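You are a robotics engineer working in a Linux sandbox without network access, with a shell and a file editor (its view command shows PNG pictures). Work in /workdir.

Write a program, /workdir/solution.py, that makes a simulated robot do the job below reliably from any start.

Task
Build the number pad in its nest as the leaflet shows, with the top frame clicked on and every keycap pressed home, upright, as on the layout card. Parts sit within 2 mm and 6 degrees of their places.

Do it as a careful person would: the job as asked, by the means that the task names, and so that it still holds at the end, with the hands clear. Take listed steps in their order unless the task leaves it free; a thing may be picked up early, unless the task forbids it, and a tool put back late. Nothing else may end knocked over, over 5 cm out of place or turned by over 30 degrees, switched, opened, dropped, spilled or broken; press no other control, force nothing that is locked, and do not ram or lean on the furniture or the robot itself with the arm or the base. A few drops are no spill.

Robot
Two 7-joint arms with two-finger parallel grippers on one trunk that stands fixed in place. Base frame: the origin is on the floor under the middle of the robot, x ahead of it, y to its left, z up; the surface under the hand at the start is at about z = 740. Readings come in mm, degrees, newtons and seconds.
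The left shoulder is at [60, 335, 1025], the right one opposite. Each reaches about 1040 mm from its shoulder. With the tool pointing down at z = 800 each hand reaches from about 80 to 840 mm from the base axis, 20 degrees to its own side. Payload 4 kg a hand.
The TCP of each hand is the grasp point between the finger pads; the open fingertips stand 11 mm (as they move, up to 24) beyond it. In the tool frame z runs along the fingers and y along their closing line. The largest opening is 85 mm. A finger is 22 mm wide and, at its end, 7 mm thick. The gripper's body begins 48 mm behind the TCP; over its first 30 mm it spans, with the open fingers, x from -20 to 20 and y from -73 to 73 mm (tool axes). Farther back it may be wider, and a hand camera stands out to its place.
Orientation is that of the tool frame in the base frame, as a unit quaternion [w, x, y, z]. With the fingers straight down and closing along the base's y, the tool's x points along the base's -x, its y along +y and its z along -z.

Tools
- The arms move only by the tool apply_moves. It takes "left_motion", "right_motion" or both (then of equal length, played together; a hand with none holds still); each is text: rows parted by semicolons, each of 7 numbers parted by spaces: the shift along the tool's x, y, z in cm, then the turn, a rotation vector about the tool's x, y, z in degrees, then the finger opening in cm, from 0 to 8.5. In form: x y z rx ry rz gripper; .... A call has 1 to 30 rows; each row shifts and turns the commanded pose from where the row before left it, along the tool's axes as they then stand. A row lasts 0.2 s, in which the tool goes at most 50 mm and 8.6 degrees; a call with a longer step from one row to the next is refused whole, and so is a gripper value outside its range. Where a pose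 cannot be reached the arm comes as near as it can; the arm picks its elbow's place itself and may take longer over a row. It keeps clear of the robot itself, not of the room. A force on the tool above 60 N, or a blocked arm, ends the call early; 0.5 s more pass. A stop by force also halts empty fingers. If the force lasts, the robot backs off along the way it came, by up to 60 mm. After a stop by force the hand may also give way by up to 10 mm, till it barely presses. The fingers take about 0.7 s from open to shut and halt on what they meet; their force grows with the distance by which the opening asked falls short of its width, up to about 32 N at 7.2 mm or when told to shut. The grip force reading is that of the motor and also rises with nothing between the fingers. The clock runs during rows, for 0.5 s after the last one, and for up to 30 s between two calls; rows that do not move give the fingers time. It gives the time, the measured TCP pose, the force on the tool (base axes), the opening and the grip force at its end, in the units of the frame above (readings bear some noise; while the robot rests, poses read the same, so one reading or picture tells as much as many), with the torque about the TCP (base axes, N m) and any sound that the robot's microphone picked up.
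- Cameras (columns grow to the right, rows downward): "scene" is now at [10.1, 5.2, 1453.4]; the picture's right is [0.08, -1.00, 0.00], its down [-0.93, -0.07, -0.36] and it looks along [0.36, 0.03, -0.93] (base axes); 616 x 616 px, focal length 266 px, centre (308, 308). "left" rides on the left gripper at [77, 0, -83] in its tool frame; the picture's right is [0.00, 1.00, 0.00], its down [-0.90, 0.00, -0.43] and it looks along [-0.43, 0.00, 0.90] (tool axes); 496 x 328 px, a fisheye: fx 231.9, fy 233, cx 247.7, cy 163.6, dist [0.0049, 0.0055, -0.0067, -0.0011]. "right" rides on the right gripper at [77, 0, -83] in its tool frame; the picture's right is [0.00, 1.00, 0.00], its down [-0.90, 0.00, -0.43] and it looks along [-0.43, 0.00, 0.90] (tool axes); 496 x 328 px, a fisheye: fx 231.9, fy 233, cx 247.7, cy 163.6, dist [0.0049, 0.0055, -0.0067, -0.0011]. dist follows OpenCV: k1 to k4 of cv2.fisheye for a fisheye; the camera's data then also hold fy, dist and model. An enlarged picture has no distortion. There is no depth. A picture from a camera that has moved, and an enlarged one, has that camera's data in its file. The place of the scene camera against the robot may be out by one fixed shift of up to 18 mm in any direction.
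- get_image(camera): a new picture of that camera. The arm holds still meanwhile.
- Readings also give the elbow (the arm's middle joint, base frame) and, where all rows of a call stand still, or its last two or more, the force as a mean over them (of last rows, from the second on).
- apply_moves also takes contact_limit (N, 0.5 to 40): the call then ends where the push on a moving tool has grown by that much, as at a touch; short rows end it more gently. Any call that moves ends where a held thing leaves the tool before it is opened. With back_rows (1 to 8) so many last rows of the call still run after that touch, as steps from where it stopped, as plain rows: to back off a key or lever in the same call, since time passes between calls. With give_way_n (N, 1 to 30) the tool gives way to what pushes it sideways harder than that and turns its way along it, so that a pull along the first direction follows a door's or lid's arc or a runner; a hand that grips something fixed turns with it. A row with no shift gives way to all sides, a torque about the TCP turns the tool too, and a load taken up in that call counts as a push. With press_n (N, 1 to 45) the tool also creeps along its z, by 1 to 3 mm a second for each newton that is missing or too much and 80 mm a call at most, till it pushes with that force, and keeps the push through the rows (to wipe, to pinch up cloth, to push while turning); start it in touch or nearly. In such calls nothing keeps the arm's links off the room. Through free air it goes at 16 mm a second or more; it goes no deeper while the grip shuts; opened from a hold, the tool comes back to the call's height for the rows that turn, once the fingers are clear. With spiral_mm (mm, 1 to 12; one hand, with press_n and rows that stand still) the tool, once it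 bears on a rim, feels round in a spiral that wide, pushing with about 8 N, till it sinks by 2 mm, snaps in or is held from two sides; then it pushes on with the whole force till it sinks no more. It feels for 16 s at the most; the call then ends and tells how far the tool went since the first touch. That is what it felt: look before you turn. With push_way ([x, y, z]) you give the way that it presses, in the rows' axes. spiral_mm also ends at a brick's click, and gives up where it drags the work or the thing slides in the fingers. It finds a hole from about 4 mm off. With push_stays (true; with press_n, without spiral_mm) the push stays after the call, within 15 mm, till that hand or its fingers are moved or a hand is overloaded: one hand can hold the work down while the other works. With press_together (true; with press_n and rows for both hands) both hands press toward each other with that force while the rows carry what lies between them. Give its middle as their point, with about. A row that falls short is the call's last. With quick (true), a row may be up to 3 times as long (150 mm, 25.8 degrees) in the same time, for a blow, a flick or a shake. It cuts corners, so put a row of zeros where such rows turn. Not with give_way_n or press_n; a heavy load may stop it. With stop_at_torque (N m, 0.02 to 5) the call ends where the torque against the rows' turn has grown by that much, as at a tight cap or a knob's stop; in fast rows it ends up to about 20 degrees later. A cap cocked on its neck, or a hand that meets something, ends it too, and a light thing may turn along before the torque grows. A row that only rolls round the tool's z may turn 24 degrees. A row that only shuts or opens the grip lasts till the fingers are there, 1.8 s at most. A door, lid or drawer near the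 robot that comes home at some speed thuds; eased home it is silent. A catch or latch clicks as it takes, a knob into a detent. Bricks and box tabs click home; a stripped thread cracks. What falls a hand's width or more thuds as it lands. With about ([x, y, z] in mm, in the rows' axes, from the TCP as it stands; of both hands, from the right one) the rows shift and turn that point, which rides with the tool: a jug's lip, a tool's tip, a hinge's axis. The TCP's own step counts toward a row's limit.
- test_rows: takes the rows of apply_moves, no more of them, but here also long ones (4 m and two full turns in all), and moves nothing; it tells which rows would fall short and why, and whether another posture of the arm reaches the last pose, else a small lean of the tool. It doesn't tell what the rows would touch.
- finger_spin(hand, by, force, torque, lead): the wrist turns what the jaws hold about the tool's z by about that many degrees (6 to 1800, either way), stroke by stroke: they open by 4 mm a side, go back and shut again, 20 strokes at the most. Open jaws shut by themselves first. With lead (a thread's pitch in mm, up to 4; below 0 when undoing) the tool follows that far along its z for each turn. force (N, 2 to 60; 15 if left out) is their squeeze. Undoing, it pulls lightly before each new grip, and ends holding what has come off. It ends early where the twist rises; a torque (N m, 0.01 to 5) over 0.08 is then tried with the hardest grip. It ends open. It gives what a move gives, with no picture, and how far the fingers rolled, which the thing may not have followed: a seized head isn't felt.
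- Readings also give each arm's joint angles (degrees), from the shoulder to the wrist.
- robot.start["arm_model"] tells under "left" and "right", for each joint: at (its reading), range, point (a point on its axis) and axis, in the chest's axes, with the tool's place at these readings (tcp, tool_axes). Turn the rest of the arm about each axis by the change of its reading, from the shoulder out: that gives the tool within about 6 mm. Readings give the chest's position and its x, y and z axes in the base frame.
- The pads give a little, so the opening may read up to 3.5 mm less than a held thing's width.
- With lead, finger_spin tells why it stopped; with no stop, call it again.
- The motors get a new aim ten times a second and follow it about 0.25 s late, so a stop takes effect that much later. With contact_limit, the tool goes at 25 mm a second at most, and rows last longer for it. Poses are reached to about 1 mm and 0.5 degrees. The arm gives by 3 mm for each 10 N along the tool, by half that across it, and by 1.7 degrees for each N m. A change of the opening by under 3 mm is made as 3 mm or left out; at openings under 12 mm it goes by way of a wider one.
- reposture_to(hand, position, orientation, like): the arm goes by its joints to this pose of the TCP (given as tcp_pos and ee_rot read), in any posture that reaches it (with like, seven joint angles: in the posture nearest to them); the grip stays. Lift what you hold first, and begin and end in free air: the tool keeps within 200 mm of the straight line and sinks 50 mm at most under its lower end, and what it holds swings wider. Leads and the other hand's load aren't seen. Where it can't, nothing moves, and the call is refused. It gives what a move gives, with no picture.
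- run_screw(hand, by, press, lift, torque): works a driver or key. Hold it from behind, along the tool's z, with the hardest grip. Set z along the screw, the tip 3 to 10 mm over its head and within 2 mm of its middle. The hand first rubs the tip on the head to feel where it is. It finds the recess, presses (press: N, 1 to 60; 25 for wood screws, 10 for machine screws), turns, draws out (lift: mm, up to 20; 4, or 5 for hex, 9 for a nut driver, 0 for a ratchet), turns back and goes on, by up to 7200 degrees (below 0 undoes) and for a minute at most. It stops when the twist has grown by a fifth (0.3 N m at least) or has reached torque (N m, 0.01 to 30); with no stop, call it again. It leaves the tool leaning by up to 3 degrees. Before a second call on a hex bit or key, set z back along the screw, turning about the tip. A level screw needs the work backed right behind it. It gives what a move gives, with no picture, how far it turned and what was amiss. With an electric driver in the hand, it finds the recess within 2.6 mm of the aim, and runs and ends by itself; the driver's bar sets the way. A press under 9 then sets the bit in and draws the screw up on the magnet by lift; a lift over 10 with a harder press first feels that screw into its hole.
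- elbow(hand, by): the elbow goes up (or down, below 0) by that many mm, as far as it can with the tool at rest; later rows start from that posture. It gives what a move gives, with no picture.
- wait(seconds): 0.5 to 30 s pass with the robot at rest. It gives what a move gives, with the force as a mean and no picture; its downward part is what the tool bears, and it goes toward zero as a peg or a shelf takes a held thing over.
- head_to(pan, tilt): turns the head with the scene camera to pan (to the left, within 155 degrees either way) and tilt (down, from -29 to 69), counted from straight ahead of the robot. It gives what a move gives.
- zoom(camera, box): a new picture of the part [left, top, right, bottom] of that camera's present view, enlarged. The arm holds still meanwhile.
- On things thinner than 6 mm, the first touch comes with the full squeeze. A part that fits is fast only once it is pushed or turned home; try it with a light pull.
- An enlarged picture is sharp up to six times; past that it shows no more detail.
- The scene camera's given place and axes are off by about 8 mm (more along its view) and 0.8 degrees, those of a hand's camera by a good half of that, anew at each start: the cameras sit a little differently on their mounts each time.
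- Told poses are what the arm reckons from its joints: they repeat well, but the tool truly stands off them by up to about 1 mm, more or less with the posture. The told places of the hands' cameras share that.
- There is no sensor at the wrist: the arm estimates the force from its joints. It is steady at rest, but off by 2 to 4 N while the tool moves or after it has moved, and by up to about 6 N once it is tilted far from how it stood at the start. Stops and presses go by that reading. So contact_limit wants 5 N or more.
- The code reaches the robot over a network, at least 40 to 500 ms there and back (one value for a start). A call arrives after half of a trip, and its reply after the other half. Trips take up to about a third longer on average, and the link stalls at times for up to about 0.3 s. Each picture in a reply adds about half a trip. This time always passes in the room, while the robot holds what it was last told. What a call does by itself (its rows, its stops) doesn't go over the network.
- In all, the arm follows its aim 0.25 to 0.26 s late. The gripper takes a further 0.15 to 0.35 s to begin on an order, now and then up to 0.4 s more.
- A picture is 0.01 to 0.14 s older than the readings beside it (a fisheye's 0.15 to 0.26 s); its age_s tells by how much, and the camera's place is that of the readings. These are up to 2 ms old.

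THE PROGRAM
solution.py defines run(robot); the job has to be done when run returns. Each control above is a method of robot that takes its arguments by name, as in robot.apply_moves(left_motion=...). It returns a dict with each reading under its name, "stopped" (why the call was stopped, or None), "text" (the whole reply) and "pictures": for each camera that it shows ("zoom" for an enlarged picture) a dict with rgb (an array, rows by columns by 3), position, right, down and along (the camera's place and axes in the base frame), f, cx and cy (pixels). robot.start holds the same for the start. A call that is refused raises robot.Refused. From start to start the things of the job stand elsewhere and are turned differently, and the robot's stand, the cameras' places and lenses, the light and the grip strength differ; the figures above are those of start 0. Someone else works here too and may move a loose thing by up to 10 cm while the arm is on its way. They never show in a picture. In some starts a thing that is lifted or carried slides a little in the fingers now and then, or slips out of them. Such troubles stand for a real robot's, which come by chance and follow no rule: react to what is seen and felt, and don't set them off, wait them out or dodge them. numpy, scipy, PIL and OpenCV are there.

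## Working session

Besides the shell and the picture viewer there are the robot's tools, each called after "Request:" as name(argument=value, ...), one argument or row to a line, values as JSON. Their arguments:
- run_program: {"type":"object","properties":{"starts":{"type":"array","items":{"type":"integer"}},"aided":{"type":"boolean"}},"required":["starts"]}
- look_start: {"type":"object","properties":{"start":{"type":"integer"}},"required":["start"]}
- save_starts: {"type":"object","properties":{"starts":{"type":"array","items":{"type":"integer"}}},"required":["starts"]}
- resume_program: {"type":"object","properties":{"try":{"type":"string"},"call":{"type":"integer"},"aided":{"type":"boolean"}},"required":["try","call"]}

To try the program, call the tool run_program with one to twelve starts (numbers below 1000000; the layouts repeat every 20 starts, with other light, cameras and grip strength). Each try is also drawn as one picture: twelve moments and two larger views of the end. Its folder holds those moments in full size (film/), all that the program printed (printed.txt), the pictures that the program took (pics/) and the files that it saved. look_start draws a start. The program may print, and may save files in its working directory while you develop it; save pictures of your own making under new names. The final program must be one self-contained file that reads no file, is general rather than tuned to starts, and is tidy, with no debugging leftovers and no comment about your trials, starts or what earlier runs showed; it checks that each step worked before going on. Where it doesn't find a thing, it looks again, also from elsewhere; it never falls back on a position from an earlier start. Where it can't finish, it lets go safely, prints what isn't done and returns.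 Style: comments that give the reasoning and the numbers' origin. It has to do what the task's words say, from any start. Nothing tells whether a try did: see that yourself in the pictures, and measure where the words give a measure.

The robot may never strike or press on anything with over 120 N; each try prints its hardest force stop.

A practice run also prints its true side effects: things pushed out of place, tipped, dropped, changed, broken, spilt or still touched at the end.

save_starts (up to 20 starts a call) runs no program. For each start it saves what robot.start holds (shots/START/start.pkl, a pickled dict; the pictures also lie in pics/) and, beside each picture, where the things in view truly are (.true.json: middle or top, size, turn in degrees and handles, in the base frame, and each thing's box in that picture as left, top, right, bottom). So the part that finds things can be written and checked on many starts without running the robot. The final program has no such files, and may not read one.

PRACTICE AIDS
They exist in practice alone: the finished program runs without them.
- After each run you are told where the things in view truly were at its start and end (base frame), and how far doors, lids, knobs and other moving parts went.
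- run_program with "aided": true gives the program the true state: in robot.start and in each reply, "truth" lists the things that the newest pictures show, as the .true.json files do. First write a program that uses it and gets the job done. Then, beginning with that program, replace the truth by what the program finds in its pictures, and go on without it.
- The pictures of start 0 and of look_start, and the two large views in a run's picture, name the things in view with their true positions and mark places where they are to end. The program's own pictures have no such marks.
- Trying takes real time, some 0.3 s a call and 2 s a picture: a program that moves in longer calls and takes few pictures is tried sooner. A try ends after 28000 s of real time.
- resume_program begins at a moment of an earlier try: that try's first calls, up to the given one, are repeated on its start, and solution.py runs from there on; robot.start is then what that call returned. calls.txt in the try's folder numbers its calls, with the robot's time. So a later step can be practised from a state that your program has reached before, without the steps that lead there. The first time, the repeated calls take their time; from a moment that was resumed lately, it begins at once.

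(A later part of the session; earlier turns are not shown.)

```bash
cd /workdir; ls; wc -l src/*.py
```

```text
__pycache__
build.sh
dev
mont.py
pics
runs
shots
solution.py
src
start0
   18 src/00_head.py
   71 src/10_geometry.py
  239 src/30_vision.py
  187 src/40_parts.py
  242 src/50_robot.py
   67 src/60_mat.py
  665 src/70_job.py
 1489 total
```

```bash
cd /workdir; cat src/00_head.py src/10_geometry.py src/30_vision.py
```

```text
"""Builds the number pad in its nest: membrane, dome sheet, top frame, then the keycaps by rows.

The scene camera finds the parts and reads the keycaps. Each hand camera is calibrated on the
nest and then does the fine work: it measures a part before the grip, measures it again in the
fingers together with its target, and checks it once it is in place.
"""
import re
from collections import Counter, namedtuple
from contextlib import contextmanager
from functools import cache, partial
from itertools import chain, product

import cv2
import numpy as np
from scipy.optimize import least_squares
from scipy.spatial.transform import Rotation

TABLE_Z = 740.0      # as the task gives it; each hand measures it again by touch


# ------------------------------------------------------------------ geometry
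# Poses are 4 x 4 matrices in the base frame, in mm; angles are in degrees.

def pose(position=(0, 0, 0), rotation=np.eye(3)):
    T = np.eye(4)
    T[:3, :3], T[:3, 3] = rotation, position
    return T


def turn(axis, angle):
    """Rotation matrix about 'x', 'y' or 'z'."""
    return Rotation.from_euler(axis, angle, degrees=True).as_matrix()


def flat(x, y, z, yaw=0.0):
    return pose((x, y, z), turn('z', yaw))


def nudge(step):
    """The pose of a shift (mm) and a rotation vector (degrees), six numbers."""
    return pose(step[:3], Rotation.from_rotvec(step[3:], degrees=True).as_matrix())


def apply(T, points):
    return np.asarray(points, float) @ T[:3, :3].T + T[:3, 3]


def raised(T, height):
    return pose((0, 0, height)) @ T


def rotvec(R):
    return Rotation.from_matrix(R[:3, :3]).as_rotvec(degrees=True)


def step_of(T):
    """The six numbers that `nudge` makes this pose from."""
    return np.r_[T[:3, 3], rotvec(T)]


def yaw_of(T):
    return float(np.degrees(np.arctan2(T[1, 0], T[0, 0])))


def tilt_of(T):
    return float(np.degrees(np.arccos(np.clip(T[2, 2], -1, 1))))


def wrap(angle, period=360.0):
    return (angle + period / 2) % period - period / 2


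def apart(A, B):
    """Horizontal distance between two poses."""
    return float(np.linalg.norm(A[:2, 3] - B[:2, 3]))


# Fingers straight down, closing along y, the hand camera on the -x side.
DOWN = pose(rotation=np.diag([-1.0, 1.0, -1.0]))


def tip_reach(opening):
    """How far the fingertips stand beyond the TCP: they swing on an arc."""
    return float(np.interp(opening, [0, 18, 30, 45, 57, 70, 85], [23.7, 24, 23.5, 21.8, 19.5, 16.1, 11]))


def tool_at(tips, opening):
    """Tool pose that puts the fingertips at the origin of `tips`, pointing along its -z."""
    return tips @ pose((0, 0, tip_reach(opening))) @ DOWN


# -------------------------------------------------------------------- vision
# Everything is found the same way: the edges of a small model are projected into a
# picture, slid over it for the best match, then fitted to a fraction of a pixel.

# Each edge is looked for in the tint that is higher on its inner side. Only steps in a
# tint count, never its level, so brightness and colour cast hardly matter.
TINTS = {
    'light': lambda r, g, b: (r + g + b) / 3,
    'dark': lambda r, g, b: -(r + g + b) / 3,
    'white': lambda r, g, b: np.minimum(r, np.minimum(g, b)),
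    'red': lambda r, g, b: r - np.maximum(g, b),
    'green': lambda r, g, b: g - np.maximum(r, b),
    'blue': lambda r, g, b: b,
    'not red': lambda r, g, b: np.maximum(g, b) - r,
}
# Steps alone would let white on the teal mat pass for red, so a part must also show its own
# colour. These tests are ratios, with room for the cameras' casts; the orange nest fails them all.
COLOURS = {
    'white': lambda r, g, b: np.maximum(r, np.maximum(g, b)) < 1.3 * np.minimum(r, np.minimum(g, b)),
    'red': lambda r, g, b: (r > 1.5 * b) & (r * b > 1.7 * g * g),
    'green': lambda r, g, b: g > 1.2 * np.maximum(r, b),
    'blue': lambda r, g, b: b > 1.04 * np.maximum(r, g),
}
FAINTEST_EDGE = 2.0      # grey levels a pixel; the cameras' grain stays under this


def sample(image, pixels):
    pixels = pixels.astype(np.float32)
    return cv2.remap(image, pixels[..., 0], pixels[..., 1], cv2.INTER_LINEAR, borderMode=cv2.BORDER_CONSTANT)


def camera_pose(data):
    return pose(data['position'], np.array([data['right'], data['down'], data['along']]).T)


class Picture:
    """An undistorted picture with its camera, and a mask of what isn't hidden in it."""

    def __init__(self, data, correction=np.eye(4)):
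        self.rgb = data['rgb'].astype(np.float32)
        self.camera = correction @ camera_pose(data)
        self.f, self.centre = data['f'], np.array([data['cx'], data['cy']]) - 0.5
        self.clear = np.pad(np.ones(np.array(self.rgb.shape[:2]) - 8, np.uint8), 4)
        self.tints = {}

    def project(self, points):
        p = (points - self.camera[:3, 3]) @ self.camera[:3, :3]
        return self.centre + self.f * p[..., :2] / np.maximum(p[..., 2:], 1.0)

    def onto(self, pixels, z):
        """Where the rays through these pixels meet the level z."""
        xy = (np.asarray(pixels, float) - self.centre) / self.f
        rays = np.concatenate([xy, np.ones_like(xy[..., :1])], -1) @ self.camera[:3, :3].T
        return self.camera[:3, 3] + rays * (z - self.camera[2, 3]) / rays[..., 2:]

    def scale(self, point):
        """Pixels a millimetre at that point."""
        return self.f / np.linalg.norm(point - self.camera[:3, 3])

    def tint(self, name):
        if name not in self.tints:
            self.tints[name] = TINTS[name](*cv2.split(cv2.GaussianBlur(self.rgb, (0, 0), 0.9)))
        return self.tints[name]

    def shows(self, colour, pixels):
        """Which of these pixels have that colour."""
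        return COLOURS[colour](*cv2.split(sample(cv2.GaussianBlur(self.rgb, (0, 0), 0.9), pixels)))

    def hide(self, corners):
        """Mask the convex thing with these corners."""
        cv2.fillConvexPoly(self.clear, cv2.convexHull(self.project(corners).astype(np.int32)), 0)

    def grid(self, T, half, step):
        """Pixels of a square grid on the xy plane of T: rows along its x, columns along its y."""
        ticks = np.arange(-half, half + step / 2, step)
        x, y = np.meshgrid(ticks, ticks, indexing='ij')
        return self.project(apply(T, np.stack([x, y, 0 * x], -1)))


def rectangle(length, width, z, x=0.0, y=0.0):
    """Corners, clockwise as seen from above."""
    return np.array([(x + a * length / 2, y + b * width / 2, z) for a, b in ((1, 1), (1, -1), (-1, -1), (-1, 1))])


def block(length, width, bottom, top, x=0.0, y=0.0):
    return np.vstack([rectangle(length, width, bottom, x, y), rectangle(length, width, top, x, y)])


def disc(diameter, z, x, y):
    angles = np.radians(np.arange(0, -360, -30))
    return np.c_[x + diameter / 2 * np.cos(angles), y + diameter / 2 * np.sin(angles), np.full(12, z)]


def round_about(ring, spacing):
    """Evenly spaced points on a closed polygon, and its direction at each."""
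    sides = np.roll(ring, -1, 0) - ring
    lengths = np.linalg.norm(sides, axis=1)
    ends = np.cumsum(lengths)
    count = max(4, round(ends[-1] / spacing))
    way = (np.arange(count) + 0.5) * ends[-1] / count
    side = np.searchsorted(ends, way)
    directions = sides[side] / lengths[side, None]
    return ring[side] + directions * (way - ends[side] + lengths[side])[:, None], directions


class Shape:
    """Convex solids, seen by their outlines, and flat marks on top; each has its tint."""

    def __init__(self, spacing, solids=(), marks=()):
        self.spacing, self.solids = spacing, solids
        self.rings = marks
        self.marks = [(tint, *np.hstack([round_about(ring, spacing / 2) for ring in rings])) for tint, rings in marks]

    def narrowed(self, ratio):
        """The same, squashed along its y."""
        return Shape(self.spacing, [(tint, corners * [1, ratio, 1]) for tint, corners in self.solids],
                     [(tint, [ring * [1, ratio, 1] for ring in rings]) for tint, rings in self.rings])

    def edges(self, picture, T):
        """A list of (tint, points, their pixels, outward normals in the picture)."""
        found, outlines = list(self.marks), []
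        for tint, corners in self.solids:
            pixels = picture.project(apply(T, corners)).astype(np.float32)
            hull = cv2.convexHull(pixels, returnPoints=False)[:, 0]
            outlines.append((tint, corners[hull], pixels[hull]))
        for tint, ring, _ in outlines:
            points, directions = round_about(ring, self.spacing)
            pixels = picture.project(apply(T, points))
            keep = np.ones(len(points), bool)
            for other_tint, other_ring, hull in outlines:
                if other_tint == tint and other_ring is not ring:
                    # Solids of one tint merge: no edge shows where they overlap.
                    sides, offsets = np.roll(hull, -1, 0) - hull, pixels[:, None] - hull
                    keep &= (sides[:, 0] * offsets[..., 1] < sides[:, 1] * offsets[..., 0]).any(1)
            found.append((tint, points[keep], directions[keep]))
        edges = []
        for tint, points, directions in found:
            if len(points):
                pixels = picture.project(apply(T, points))
                along = picture.project(apply(T, points + 0.1 * directions)) - pixels
                edges.append((tint, points, pixels, along[:, ::-1] * [1, -1] / np.linalg.norm(along, axis=1)[:, None]))
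        return edges


def search(picture, shape, poses, reach, step):
    """Slide each pose up to `reach` along x and y; returns (score 0..1, pose), best first.

    The work is done on a level plan of the picture, where sliding is a shift of an array.
    """
    centre = poses[0][:3, 3]
    edges = [shape.edges(picture, T) for T in poses]
    plans = [[(tint, picture.onto(pixels, centre[2]), picture.onto(pixels + normals[:, ::-1] * [-1, 1], centre[2]))
              for tint, _, pixels, normals in e] for e in edges]
    shifts = round(reach / step)
    cells = shifts + 2 + int(max(np.abs(p - centre).max() for e in plans for _, p, _ in e) / step)
    grid = picture.grid(pose(centre), cells * step, step)
    blur = 0.6 * step * picture.scale(centre)
    clear = cv2.erode(sample(picture.clear, grid), np.ones((3, 3)))
    slopes, responses, results = {}, {}, []

    def response(tint, sector):
        """How much each cell looks like an edge that faces this one of 16 ways."""
        if tint not in slopes:
            plan = sample(cv2.GaussianBlur(picture.tint(tint), (0, 0), blur), grid)
            dx, dy = np.gradient(plan)
            # Strong edges count no more than fair ones, and edges askew count little.
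            slopes[tint] = np.arctan2(-dy, -dx), clear * np.tanh(np.hypot(dx, dy) / (2.5 * FAINTEST_EDGE)) ** 2
        if (tint, sector) not in responses:
            way, strength = slopes[tint]
            responses[tint, sector] = (strength * np.maximum(np.cos(way - sector * np.pi / 8), 0) ** 6).astype(np.float32)
        return responses[tint, sector]

    for T, plan_edges in zip(poses, plans):
        total, count = np.zeros((2 * shifts + 1,) * 2, np.float32), 0
        for tint, points, ahead in plan_edges:
            along = ahead - points
            sectors = np.round(np.arctan2(along[:, 0], -along[:, 1]) * 8 / np.pi).astype(int) % 16
            corners = np.round((points - centre)[:, :2] / step).astype(int) + cells - shifts
            for sector, (i, j) in zip(sectors, corners):
                total += response(tint, sector)[i:i + len(total), j:j + len(total)]
            count += len(points)
        best = np.array(np.unravel_index(total.argmax(), total.shape))
        results.append((total.max() / count, pose((*(best - shifts) * step, 0)) @ T))
    return sorted(results, key=lambda result: -result[0])


def match_edges(picture, shape, T, reach):
    """Model points that have an edge within `reach` mm, with that edge's pixel and normal;
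    and the number of points that were in sight."""
    span = int(reach * picture.scale(T[:3, 3])) + 2
    offsets = np.arange(-span, span + 1)
    matches, in_sight = [], 0
    for tint, points, pixels, normals in shape.edges(picture, T):
        lines = pixels[:, None] + offsets[:, None] * normals[:, None]
        profile = sample(picture.tint(tint), lines)
        fall = (profile[:, :-2] - profile[:, 2:]) / 2
        before, peak, after = fall[:, :-2], fall[:, 1:-1], fall[:, 2:]
        # Of several edges the strongest wins, with a lean toward the nearest.
        merit = peak * (peak >= before) * (peak > after) / (1 + (offsets[2:-2] / span) ** 2)
        row, k = np.arange(len(points)), merit.argmax(1)
        before, peak, after = before[row, k], peak[row, k], after[row, k]
        offset = offsets[2:-2][k] + (after - before) / np.maximum(2 * (2 * peak - before - after), 1e-3)
        seen = sample(picture.clear, lines).all(1)
        good = seen & (merit[row, k] > FAINTEST_EDGE)
        matches.append(np.c_[points, pixels + offset[:, None] * normals, normals][good])
        in_sight += seen.sum()
    return np.vstack(matches), in_sight


def fit(picture, shape, T, doubt, reaches=(2.0, 1.0, 0.6), prior=None, axes=np.eye(3)):
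    """Fit the pose to the picture's edges; returns it and the share of edges in sight that agree.

    `doubt` tells how far it may lie from `prior`: mm along and degrees about the three `axes`.
    """
    prior = T if prior is None else prior
    doubt = np.array(doubt, float) + 1e-4
    x = np.r_[(T - prior)[:3, 3] @ axes, rotvec(T[:3, :3] @ prior[:3, :3].T) @ axes]
    scale = picture.scale(T[:3, 3])

    def moved(x):
        return pose(prior[:3, 3] + axes @ x[:3], axes @ nudge(x)[:3, :3] @ axes.T @ prior[:3, :3])

    def misses(x):
        return ((picture.project(apply(moved(x), matches[:, :3])) - matches[:, 3:5]) * matches[:, 5:]).sum(1) / scale

    for reach in reaches:
        matches, in_sight = match_edges(picture, shape, moved(x), reach)
        if len(matches) < 12:
            return moved(x), 0.0
        for _ in range(4):
            miss = misses(x)
            J = np.array([(misses(x + d) - miss) / 0.01 for d in 0.01 * np.eye(6)]).T
            # Stray edges fade out. Neighbouring points share their errors, so all of them
            # together count as some 25 readings good to half a pixel.
            weights = 25 / len(miss) * (2 * scale) ** 2 / (1 + (miss / (reach / 3)) ** 2) ** 2
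            x = x - np.linalg.solve(J.T * weights @ J + np.diag(doubt ** -2), J.T * weights @ miss + x / doubt ** 2)
    return moved(x), float(np.sum(np.abs(misses(x)) < 0.2 + 0.6 / scale) / in_sight)
```

```bash
cd /workdir; cat src/40_parts.py src/50_robot.py
```

```text
# --------------------------------------------------------------------- parts
# Sizes are measured in the hand cameras' pictures. In each part's frame x points to the end
# with the pins, which is the top of the keypad, and z up.

# Keys as printed on the layout card, in the leaflet's order: row by row from the pins' end.
KEYS = ['7', '8', '9', '4', '5', '6', '1', '2', '3', '0', 'DEL', 'ENT']
HOLES = {name: (21.0 - 19 * (i // 3), 19.0 - 19 * (i % 3)) for i, name in enumerate(KEYS)}

# Heights over the table: the nest's plate, the case's floor, rim and pins, the finished pad's
# frame and keys, and the pedestals of the parts rest.
PLATE, FLOOR, RIM, PINS, FRAME_TOP, KEY_TOP, PEDESTAL = 8.0, 15.0, 21.7, 28.0, 30.0, 41.0, 17.0

# The nest's frame lies on the table under the plate. The plate is 140 x 120 with bevelled edges.
PLATE_SOLID = ('red', block(139.2, 119.2, 0, PLATE))
NEST = Shape(4, [PLATE_SOLID])
CONTACTS = Shape(2, marks=[('light', [rectangle(9.5, 1.7, FLOOR, 40.8, 3.05 * i) for i in range(-3, 4)])])
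BOLT_TABS = [block(26, 26, 0, 12, 0, y) for y in (-71, 71)]

# A layer's frame lies in the middle of its underside. `squeeze` is how far the opening asked
# falls short of its width; `tips` is the fingertips' height over the underside.
Layer = namedtuple('Layer', 'name colour shape body width squeeze tips seat')
SHEET, FRAME = block(94, 57, 0, 1), block(100, 63, 0, 9)
MEMBRANE = Layer('green membrane', 'green', Shape(3, [('green', SHEET)], [
    ('white', [disc(6.3, 1, *hole) for hole in HOLES.values()]),
    ('dark', [disc(6, 1, 39.1, y) for y in (-19, 19)])]), SHEET, 57, 2.5, -3.5, FLOOR)
DOME_SHEET = Layer('blue dome sheet', 'blue', Shape(3, [('blue', SHEET)], [
    ('dark', [disc(6, 1, 39.1, y) for y in (-19, 19)])]), SHEET, 57, 2.5, -3.5, FLOOR + 1)
TOP_FRAME = Layer('top frame', None, Shape(3, marks=[
    ('dark', [rectangle(8.2, 8.2, 9, *hole) for hole in HOLES.values()] + [disc(5.7, 9, 39.5, y) for y in (-19, 19)]),
    ('green', [disc(4.8, 9, 40.8, 0)])]), FRAME, 63, 8, 2, FRAME_TOP - 9)
LAYERS = [MEMBRANE, DOME_SHEET, TOP_FRAME]

# A keycap's frame lies in the middle of its top: a tapered body on a square stem.
CAP_HEIGHT = 17.5
CAP_BODY = np.vstack([rectangle(15.15, 15.15, 0), rectangle(17.85, 17.85, -10.1)])
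CAP_STEM = block(7, 7, -CAP_HEIGHT, -10.1)
CAP_CORNERS = np.vstack([CAP_BODY, CAP_STEM])
CAP_MIDDLE = np.array([0, 0, -5.2])
# It rests on its stem, on the edges of stem and skirt, on a side, or on its top.
UPRIGHT, LEANING, ON_SIDE, ON_TOP = 0, 48, 97, 180
CAP_TINTS = {name: {'DEL': 'red', 'ENT': 'green'}.get(name, 'white') for name in KEYS}
INK_TINTS = {'white': 'dark', 'red': 'white', 'green': 'white'}

# Outlines of the legends as right,up in tenths of a mm from the top's middle. All are underlined.
LEGENDS = {
    '0': '-6,-31 -17,-27 -26,-16 -29,-6 -30,19 -26,43 -19,52 -7,58 4,58 16,54 22,47 28,30 29,5 26,-12 20,-22 '
         '9,-30 / 11,-11 14,20 10,38 4,45 -2,46 -7,44 -13,35 -15,6 -10,-15 -5,-18 3,-19',
    '1': '-25,-32 -28,-28 -26,-20 -11,-20 -5,-16 -6,40 -10,42 -24,33 -27,36 -26,44 -7,57 7,58 11,55 11,-15 14,-19 '
         '30,-20 32,-24 31,-31',
    '2': '-30,-30 -31,-20 -26,-11 10,24 13,31 11,41 3,46 -8,44 -14,34 -28,35 -27,44 -19,54 -8,58 3,59 16,56 26,48 '
         '29,32 26,21 -7,-10 -10,-16 29,-18 29,-31',
    '3': '-7,-31 -20,-27 -26,-22 -31,-11 -29,-7 -20,-6 -10,-16 1,-19 8,-17 13,-10 14,-2 8,5 -6,8 -10,11 -7,20 '
         '3,21 9,26 11,31 10,40 2,45 -6,45 -18,35 -27,35 -30,39 -22,52 -6,58 6,58 18,53 24,47 27,39 25,25 15,14 '
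         '28,3 30,-3 28,-16 21,-26 4,-31',
    '4': '7,-29 7,-18 3,-13 -28,-13 -35,-9 -34,0 2,56 8,58 19,58 22,55 22,5 25,0 33,-2 35,-5 33,-12 23,-15 22,-29 '
         '18,-32 / -1,-1 6,2 7,33 5,36 0,34 -19,3 -17,0',
    '5': '0,-31 -13,-30 -25,-24 -30,-16 -29,-10 -18,-9 -7,-18 3,-18 10,-14 15,-5 12,8 3,16 -6,15 -16,10 -26,10 '
         '-29,13 -28,52 -24,58 22,59 25,55 23,48 -6,47 -13,42 -14,30 -11,26 7,28 15,26 26,18 29,11 29,-13 24,-21 '
         '15,-28',
    '6': '-7,-31 -18,-26 -28,-13 -31,0 -31,26 -26,42 -18,52 -3,58 14,56 22,50 26,42 25,39 14,37 6,44 -3,45 -10,39 '
         '-14,31 -15,21 -13,18 -2,24 14,24 24,17 29,8 30,-5 26,-18 18,-27 7,-32 / 12,-11 13,3 7,12 -3,13 -12,7 '
         '-14,-4 -6,-18 2,-19',
    '7': '-17,-23 -11,0 13,43 -29,45 -31,56 -28,58 29,58 30,44 8,6 2,-12 0,-30 -2,-32 -16,-32',
    '8': '-10,-31 -21,-27 -28,-19 -31,-11 -29,5 -18,15 -29,29 -28,43 -22,52 -10,57 15,55 23,50 28,40 26,27 16,15 '
         '29,2 29,-15 20,-27 7,-31 / 11,29 11,40 5,46 -6,47 -13,38 -12,27 -4,20 4,21 / 13,-13 13,2 6,9 -6,9 -14,1 '
         '-15,-11 -8,-20 4,-21',
    '9': '-12,-31 -20,-27 -28,-14 -17,-10 -9,-17 2,-18 11,-8 12,6 9,7 -3,2 -17,3 -28,14 -31,27 -27,47 -20,55 '
         '-8,58 8,58 16,53 25,41 29,27 28,1 24,-14 12,-28 -2,-31 / 5,14 11,21 12,34 4,44 -5,46 -14,38 -15,24 '
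         '-9,15 -1,12',
    'DEL': '-40,-9 -60,-7 -59,34 -38,35 -24,27 -21,8 -29,-5 / -31,7 -31,18 -37,26 -48,28 -51,24 -51,2 -48,-2 '
           '-40,-2 / -13,-8 -13,34 20,33 18,28 -4,26 -3,18 16,17 19,12 16,10 -3,9 -4,0 20,-2 20,-9 / 30,-8 30,34 '
           '38,33 39,0 59,-2 62,-4 60,-9',
    'ENT': '-60,-7 -59,35 -26,34 -27,28 -50,27 -49,18 -29,17 -27,12 -31,10 -48,10 -51,2 -48,-1 -26,-2 -26,-8 / '
           '40,-7 40,25 27,29 28,35 60,35 63,33 61,28 50,26 47,-8 / 8,-6 -7,19 -9,-7 -17,-7 -16,35 -5,34 11,7 '
           '13,33 20,34 19,-9',
}


def legend_rings(name):
    rings = [np.array([corner.split(',') for corner in ring.split()], float) / 9.95 for ring in LEGENDS[name].split('/')]
    return [np.c_[ring[:, 1], -ring[:, 0], np.zeros(len(ring))] for ring in rings] + [rectangle(1.1, 6.2, 0, -5.5)]


@cache
def cap_shape(tint, name=None):
    marks = [(INK_TINTS[tint], legend_rings(name))] if name else []
    return Shape(1.2, [(tint, CAP_BODY), (tint, CAP_STEM)], marks)


@cache
def pad_shape(seated):
    """The pad with these keys in. Their legends take over from the holes and edges that they hide."""
    marks = [('dark', [rectangle(8.2, 8.2, FRAME_TOP, *HOLES[name])]) for name in KEYS if name not in seated]
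    marks += [(INK_TINTS[CAP_TINTS[name]], [ring + (*HOLES[name], KEY_TOP) for ring in legend_rings(name)])
              for name in seated]
    return Shape(3, [PLATE_SOLID], marks)


@cache
def legend_image(name):
    """The legend on a grid of 0.25 mm that reaches 6.5 mm from the middle, slightly blurred."""
    fine = np.zeros((265, 265), np.uint8)
    cv2.fillPoly(fine, [np.round(132 + 20 * ring[:, 1::-1]).astype(np.int32) for ring in legend_rings(name)], 255)
    return cv2.GaussianBlur(fine.astype(np.float32), (0, 0), 7)[2::5, 2::5]


def legend_match(picture, T, name, slack=0.75):
    """Correlation of this legend with the top of a cap within `slack` mm of T."""
    top = sample(picture.tint(INK_TINTS[CAP_TINTS[name]]), picture.grid(T, 6.5 + slack, 0.25))
    return float(cv2.matchTemplate(top, legend_image(name), cv2.TM_CCOEFF_NORMED).max())


def resting(point, R):
    """A cap, turned by R, that rests on the level of `point` with its middle over it."""
    return pose(point - np.r_[(R @ CAP_MIDDLE)[:2], (CAP_CORNERS @ R.T)[:, 2].min()], R)


class Cap(namedtuple('Cap', 'name tint tilt pose score')):
    """A loose keycap as seen. Only an upright one has a name, and its pose then reads upright.
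    One that fits no resting pose, as when it leans on something, has no tilt and a rough place."""

    @property
    def middle(self):
        return apply(self.pose, CAP_MIDDLE)

    @property
    def level(self):
        return apply(self.pose, CAP_CORNERS)[:, 2].min()

    def distance(self, point):
        return float(np.linalg.norm(self.middle[:2] - point[:2]))

    def rivals(self, other):
        """Whether the two are accounts of one cap."""
        return self.distance(other.middle) < 14 or self.name is not None and self.name == other.name


def blobs(picture, centre, radius, tint):
    """(pixel, strength 0..1) of the cap-sized patches of this colour within `radius` of `centre`."""
    grid = picture.grid(raised(pose(centre), 12), radius, 1.0)
    # A cap stands out from its surroundings, which the median gives.
    plan = np.clip(sample(picture.tint(tint), grid) + (0 if tint == 'white' else 128), 0, 255).astype(np.uint8)
    excess = np.minimum(cv2.subtract(plan, cv2.medianBlur(plan, 51)) / 35, 1)
    excess *= sample(picture.clear, grid) * picture.shows(tint, grid)
    strength = cv2.GaussianBlur(excess, (0, 0), 5)
    for i, j in np.argwhere((strength == cv2.dilate(strength, np.ones((15, 15)))) & (strength > 0.25)):
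        patch = np.s_[max(i - 12, 0):i + 13, max(j - 12, 0):j + 13]
        yield np.tensordot(excess[patch], grid[patch]) / excess[patch].sum(), strength[i, j]


def identify_cap(picture, tint, pixel, level, level_doubt):
    """The best account of the blob at this pixel as a cap at rest. Its size tells its level.

    A sharp outline scores 0.7 to 0.95, and a clear legend adds up to 0.3.
    """
    shape, doubt = cap_shape(tint), [2 + level_doubt, 2 + level_doubt, level_doubt, 0, 0, 6]
    best = Cap(None, tint, None, resting(picture.onto(pixel, level + 11) - [0, 0, 11], np.eye(3)), 0.0)
    for tilt in (UPRIGHT, LEANING, ON_SIDE, ON_TOP):
        height = 9 if tilt > LEANING else 12
        point = picture.onto(pixel, level + height) - [0, 0, height]
        yaws = range(0, 360 if tilt in (LEANING, ON_SIDE) else 90, 9)
        score, T = search(picture, shape, [resting(point, turn('z', yaw) @ turn('y', tilt)) for yaw in yaws], 6, 0.6)[0]
        if score < 0.3:
            continue
        T, agreement = fit(picture, shape, T, doubt, (1.5, 0.8, 0.6))
        name, sight = None, picture.camera[:3, 3] - T[:3, 3]
        if T[:3, 2] @ sight > 0.45 * np.linalg.norm(sight):
            # The top faces the camera, so a legend has to show on it.
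            match, key, quarter = max((legend_match(picture, T @ flat(0, 0, 0, quarter), key), key, quarter)
                                      for key in KEYS if CAP_TINTS[key] == tint for quarter in (0, 90, 180, 270))
            score += 2 * (match - 0.7)
            if tilt == UPRIGHT and match > 0.7:
                name, T = key, fit(picture, cap_shape(tint, key), T @ flat(0, 0, 0, quarter), doubt, (0.6,))[0]
        if (score + agreement) / 2 > best.score:
            best = Cap(name, tint, tilt, T, (score + agreement) / 2)
    return best


def distinct(caps):
    """Of several accounts of one cap, keep the best."""
    kept = []
    for cap in sorted(caps, key=lambda cap: -cap.score):
        if not any(cap.rivals(other) for other in kept):
            kept.append(cap)
    return kept


# --------------------------------------------------------------------- robot

class Mishap(Exception):
    """A step went wrong in a way that another attempt may mend."""


class Camera:
    """Takes enlarged pictures of a place. `error` is its measured misplacement on its carrier."""

    def __init__(self, robot, name, data, carrier=np.eye(4)):
        self.robot, self.name, self.data = robot, name, data
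        self.mount = np.linalg.inv(carrier) @ camera_pose(data)
        self.error = np.eye(4)

    def look(self, point, radius, carrier=np.eye(4)):
        p = apply(np.linalg.inv(carrier @ self.error @ self.mount), point)
        size, aside = np.array(self.data['rgb'].shape[1::-1]), np.hypot(*p[:2]) + 1e-6
        if self.data.get('model') == 'fisheye':
            offset, half = np.arctan2(aside, p[2]), np.arctan(radius / np.linalg.norm(p))
        else:
            offset, half = aside / p[2], radius / p[2]
        # Enlarging more than six times shows no more detail.
        half = int(np.clip(self.data['f'] * half, size.max() / 12, size.min() / 2))
        middle = np.array([self.data['cx'], self.data['cy']]) + self.data['f'] * offset * p[:2] / aside
        column, row = np.clip(middle, half, size - half).astype(int).tolist()
        reply = self.robot.zoom(camera=self.name, box=[column - half, row - half, column + half, row + half])
        return Picture(reply['pictures']['zoom'], carrier @ self.error @ np.linalg.inv(carrier))


class Arm:
    """One arm: its readings, its camera, a joint model to plan with, and its moves."""

    ROW_MM, ROW_DEG = 48.0, 8.3      # just under the longest row allowed
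    JOINT_MARGIN = np.array([8, 8, 8, 2, 8, 5, 10])

    def __init__(self, robot, side):
        self.robot, self.side, self.readings = robot, side, robot.start
        self.sign = 1 if side == 'left' else -1
        self.model = {k: np.array(v) for k, v in robot.start['arm_model'][side].items()}
        self.chest = pose(robot.start['chest position'], np.array(robot.start['chest axes']).T)
        self.shoulder = apply(self.chest, self.model['point'][1])
        self.camera = Camera(robot, side, robot.start['pictures'][side], self.tool)
        self.aim, self.grip = self.tool, min(85.0, self.opening)      # as last commanded
        # Beside the work and above all of it, where the arm hides nothing from the scene camera.
        # Any nearer, the upper arm would stand upright, with two of its joints in line.
        self.parking = flat(400, self.sign * 450, TABLE_Z + 260, self.sign * 45) @ DOWN
        self.parked_joints = None
        # The nest as this arm reckons it; its z is the table's.
        self.nest = flat(0, 0, TABLE_Z)
        self.holding = False
        self.heard = ''

    @property
    def tool(self):
        w, x, y, z = self.readings[self.side + '_ee_rot']
        return pose(self.readings[self.side + '_tcp_pos'], Rotation.from_quat([x, y, z, w]).as_matrix())

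    @property
    def opening(self):
        return self.readings[self.side + '_opening']

    @property
    def squeezes(self):
        """Whether the fingers, at rest and not shut, bear on something. Empty ones read no force."""
        return self.readings[self.side + '_finger_force'] > 1.5

    @property
    def joints(self):
        return np.array(self.readings[self.side + '_joint angles'], float)

    @property
    def table(self):
        return self.nest[2, 3]

    def look(self, point, radius):
        """A picture of that place, with the fingers masked."""
        picture = self.camera.look(point, radius, self.tool)
        tip, gap = tip_reach(self.opening), self.opening / 2
        for side in (-1, 1):
            root = rectangle(23, 22, tip - 38, 0, side * (gap + 11))
            picture.hide(apply(self.tool, np.vstack([rectangle(23, 8, tip + 0.5, 0, side * (gap + 4)), root])))
            picture.hide(apply(self.tool, np.vstack([root * [1.5, 1, 1], rectangle(40, 75, -48, 0, side * 37)])))
        return picture

    # Planning

    def forward(self, q):
        """Tool pose, Jacobian (mm and radians) and elbow place at these joint angles."""
        T, points, axes = self.chest, [], []
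        spins = Rotation.from_rotvec(self.model['axis'] * (q - self.model['at'])[:, None], degrees=True)
        for point, axis, R in zip(self.model['point'], self.model['axis'], spins.as_matrix()):
            points.append(apply(T, point))
            axes.append(T[:3, :3] @ axis)
            T = T @ pose(point - R @ point, R)
        T = T @ pose(self.model['tcp'], self.model['tool_axes'].T)
        return T, np.hstack([np.cross(axes, T[:3, 3] - np.array(points)), axes]).T, points[3]

    def between(self, A, B, extra_turns=0, bow=0.0, row_mm=ROW_MM):
        """Poses, a row apart, from A to B. The roll may go the long way round, and the path
        may bow away from the shoulder, near which the elbow cannot fold far enough."""
        relative = Rotation.from_matrix(A[:3, :3].T @ B[:3, :3])
        quat = relative.as_quat()
        roll = wrap(np.degrees(2 * np.arctan2(quat[2], quat[3])))
        lean = rotvec(relative.as_matrix() @ turn('z', -roll))
        roll += 360 * extra_turns
        shift = B[:3, 3] - A[:3, 3]
        outward = (A[:3, 3] + shift / 2 - self.shoulder) * [1, 1, 0]
        outward *= bow / np.linalg.norm(outward)
        rows = max((np.linalg.norm(shift) + np.pi * bow) / row_mm, np.hypot(np.linalg.norm(lean), roll) / self.ROW_DEG)
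        # Long moves start and end on a half step, which lets the arm settle sooner.
        steps = np.ones(int(rows) + 1) if rows < 1.5 else np.r_[0.5, np.ones(int(rows)), 0.5]
        return [pose(A[:3, 3] + s * shift + np.sin(np.pi * s) * outward,
                     A[:3, :3] @ nudge(np.r_[0, 0, 0, s * lean])[:3, :3] @ turn('z', s * roll))
                for s in np.cumsum(steps) / steps.sum()]

    def follow(self, q, path):
        """Joint angles after the path, or None if it nears a joint's end or drops the elbow."""
        low, high = (self.model['range'] + self.JOINT_MARGIN[:, None] * [1, -1]).T
        low, high = np.minimum(low, q), np.maximum(high, q)
        weight = np.array([1, 1, 1, 300, 300, 300.0])
        for goal in path:
            for _ in range(8):
                T, J, elbow = self.forward(q)
                miss = weight * np.r_[goal[:3, 3] - T[:3, 3], np.radians(rotvec(goal[:3, :3] @ T[:3, :3].T))]
                if np.linalg.norm(miss) < 1:
                    break
                J = J * weight[:, None]
                q = np.clip(q + np.degrees(J.T @ np.linalg.solve(J @ J.T + 100 * np.eye(6), miss)), low, high)
            else:
                return None
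            if elbow[2] < TABLE_Z + 250:
                return None
        return q

    def route(self, q, A, B, row_mm=ROW_MM):
        """(poses, joint angles at the end) of the shortest way from A to B, or None."""
        for bow in (0, 90) if apart(A, B) > 100 else (0,):
            for path in sorted((self.between(A, B, turns, bow, row_mm) for turns in (0, -1, 1)), key=len)[:2]:
                end = self.follow(q, path[1::2] + path[-1:])
                if end is not None:
                    return path, end
        return None

    def effort(self, poses):
        """Rows needed to pass through these poses in turn; infinite if the arm cannot."""
        q, here, rows = self.joints, self.tool, 0
        for goal in poses:
            # Far over the middle, the wrist would come within 200 mm of the other, parked hand.
            over = -self.sign * apply(goal, (0, 0, -200))[1]
            way = self.route(q, here, goal) if over < 230 else None
            if way is None:
                return np.inf
            q, here, rows = way[1], goal, rows + len(way[0])
            # A nearly straight arm has little left for corrections.
            rows += max(0.0, 35 - q[3]) + max(0.0, over - 130) / 3
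        return rows

    # Moving

    def move(self, goal=None, grip=None, row_mm=ROW_MM, still=0, **options):
        """Go to `goal`, then stand for `still` rows. Returns whether a touch ended the move."""
        self.grip = self.grip if grip is None else grip
        path = []
        if goal is not None:
            way = self.route(self.joints, self.aim, goal, row_mm)
            path = way[0] if way else self.between(self.aim, goal, row_mm=row_mm)
        steps = [step_of(np.linalg.inv(A) @ B) for A, B in zip([self.aim] + path, path)] + [np.zeros(6)] * still
        rows = [' '.join('%.4f' % v for v in (*step[:3] / 10, *step[3:], self.grip / 10)) for step in steps]
        for first in range(0, len(rows), 30):
            self.readings = self.robot.apply_moves(**{self.side + '_motion': ';'.join(rows[first:first + 30])}, **options)
            self.heard += ' '.join(re.findall(r'heard:.*', self.readings['text']))
            if stop := self.readings['stopped']:
                break
        # Rows count from the commanded pose, which isn't told. Each move misses it by some 0.4 mm
        # at random, so a small miss says little about it; one of 2 mm or degrees is taken in full.
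        if stop or 'press_n' in options:
            self.aim = self.tool
        elif goal is not None:
            miss = step_of(np.linalg.inv(goal) @ self.tool)
            self.aim = goal @ nudge(miss * np.clip(np.abs(miss) / 2, 0.25, 1))
        if stop and 'left the tool' in stop:
            # This is also told of a thin sheet that is still held; the caller sees what is left.
            return self.move(goal, None, row_mm, still, **options)
        if stop and not options:
            raise Mishap(stop)
        return bool(stop)

    def go(self, goal, **options):
        """Move through free air and make sure that the tool arrives."""
        for _ in range(3):
            self.move(goal, **options)
            if np.abs(step_of(np.linalg.inv(goal) @ self.tool)).max() < 2.5:
                return
        raise Mishap('the %s arm fell short' % self.side)

    def lower(self, goal, row_mm=3.0):
        """Move slowly, ending at a touch. Returns how far above `goal` the tool stands."""
        self.move(goal, row_mm=row_mm, contact_limit=6)
        return self.tool[2, 3] - goal[2, 3]

    def set_grip(self, opening, holding=False):
        self.holding = holding
        self.move(grip=opening, still=1)

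    def above(self, T):
        """T raised to the height at which fingers and load pass over the finished pad."""
        return raised(T, max(0.0, self.table + 86 - T[2, 3]))

    def rise(self, **options):
        if self.tool[2, 3] < self.table + 80:
            self.move(self.above(self.aim), **options)

    def travel(self, goal, **options):
        """Up, across and down to `goal`."""
        if apart(self.tool, goal) > 10:
            self.rise()
            if self.route(self.joints, self.tool, self.above(goal)) is None:
                raise Mishap('the %s arm has no way there' % self.side)
            if goal[2, 3] < self.table + 80:
                self.move(self.above(goal))
        self.go(goal, **options)

    def park(self):
        if np.linalg.norm((self.tool - self.parking)[:3, 3]) > 10:
            self.rise()
            if self.route(self.joints, self.tool, self.parking) is None:
                self.reset_posture()
            else:
                self.move(self.parking)
        if self.parked_joints is None:
            self.parked_joints = self.joints

    def reset_posture(self):
        """Park by the joints, in the posture of the first parking: the elbow drifts over many moves."""
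        self.move(raised(self.tool, self.parking[2, 3] - self.tool[2, 3]))
        x, y, z, w = Rotation.from_matrix(self.parking[:3, :3]).as_quat().tolist()
        like = self.model['at'] if self.parked_joints is None else self.parked_joints
        self.readings = self.robot.reposture_to(hand=self.side, position=self.parking[:3, 3].tolist(),
                                                orientation=[w, x, y, z], like=like.tolist())
        self.aim = self.tool
```

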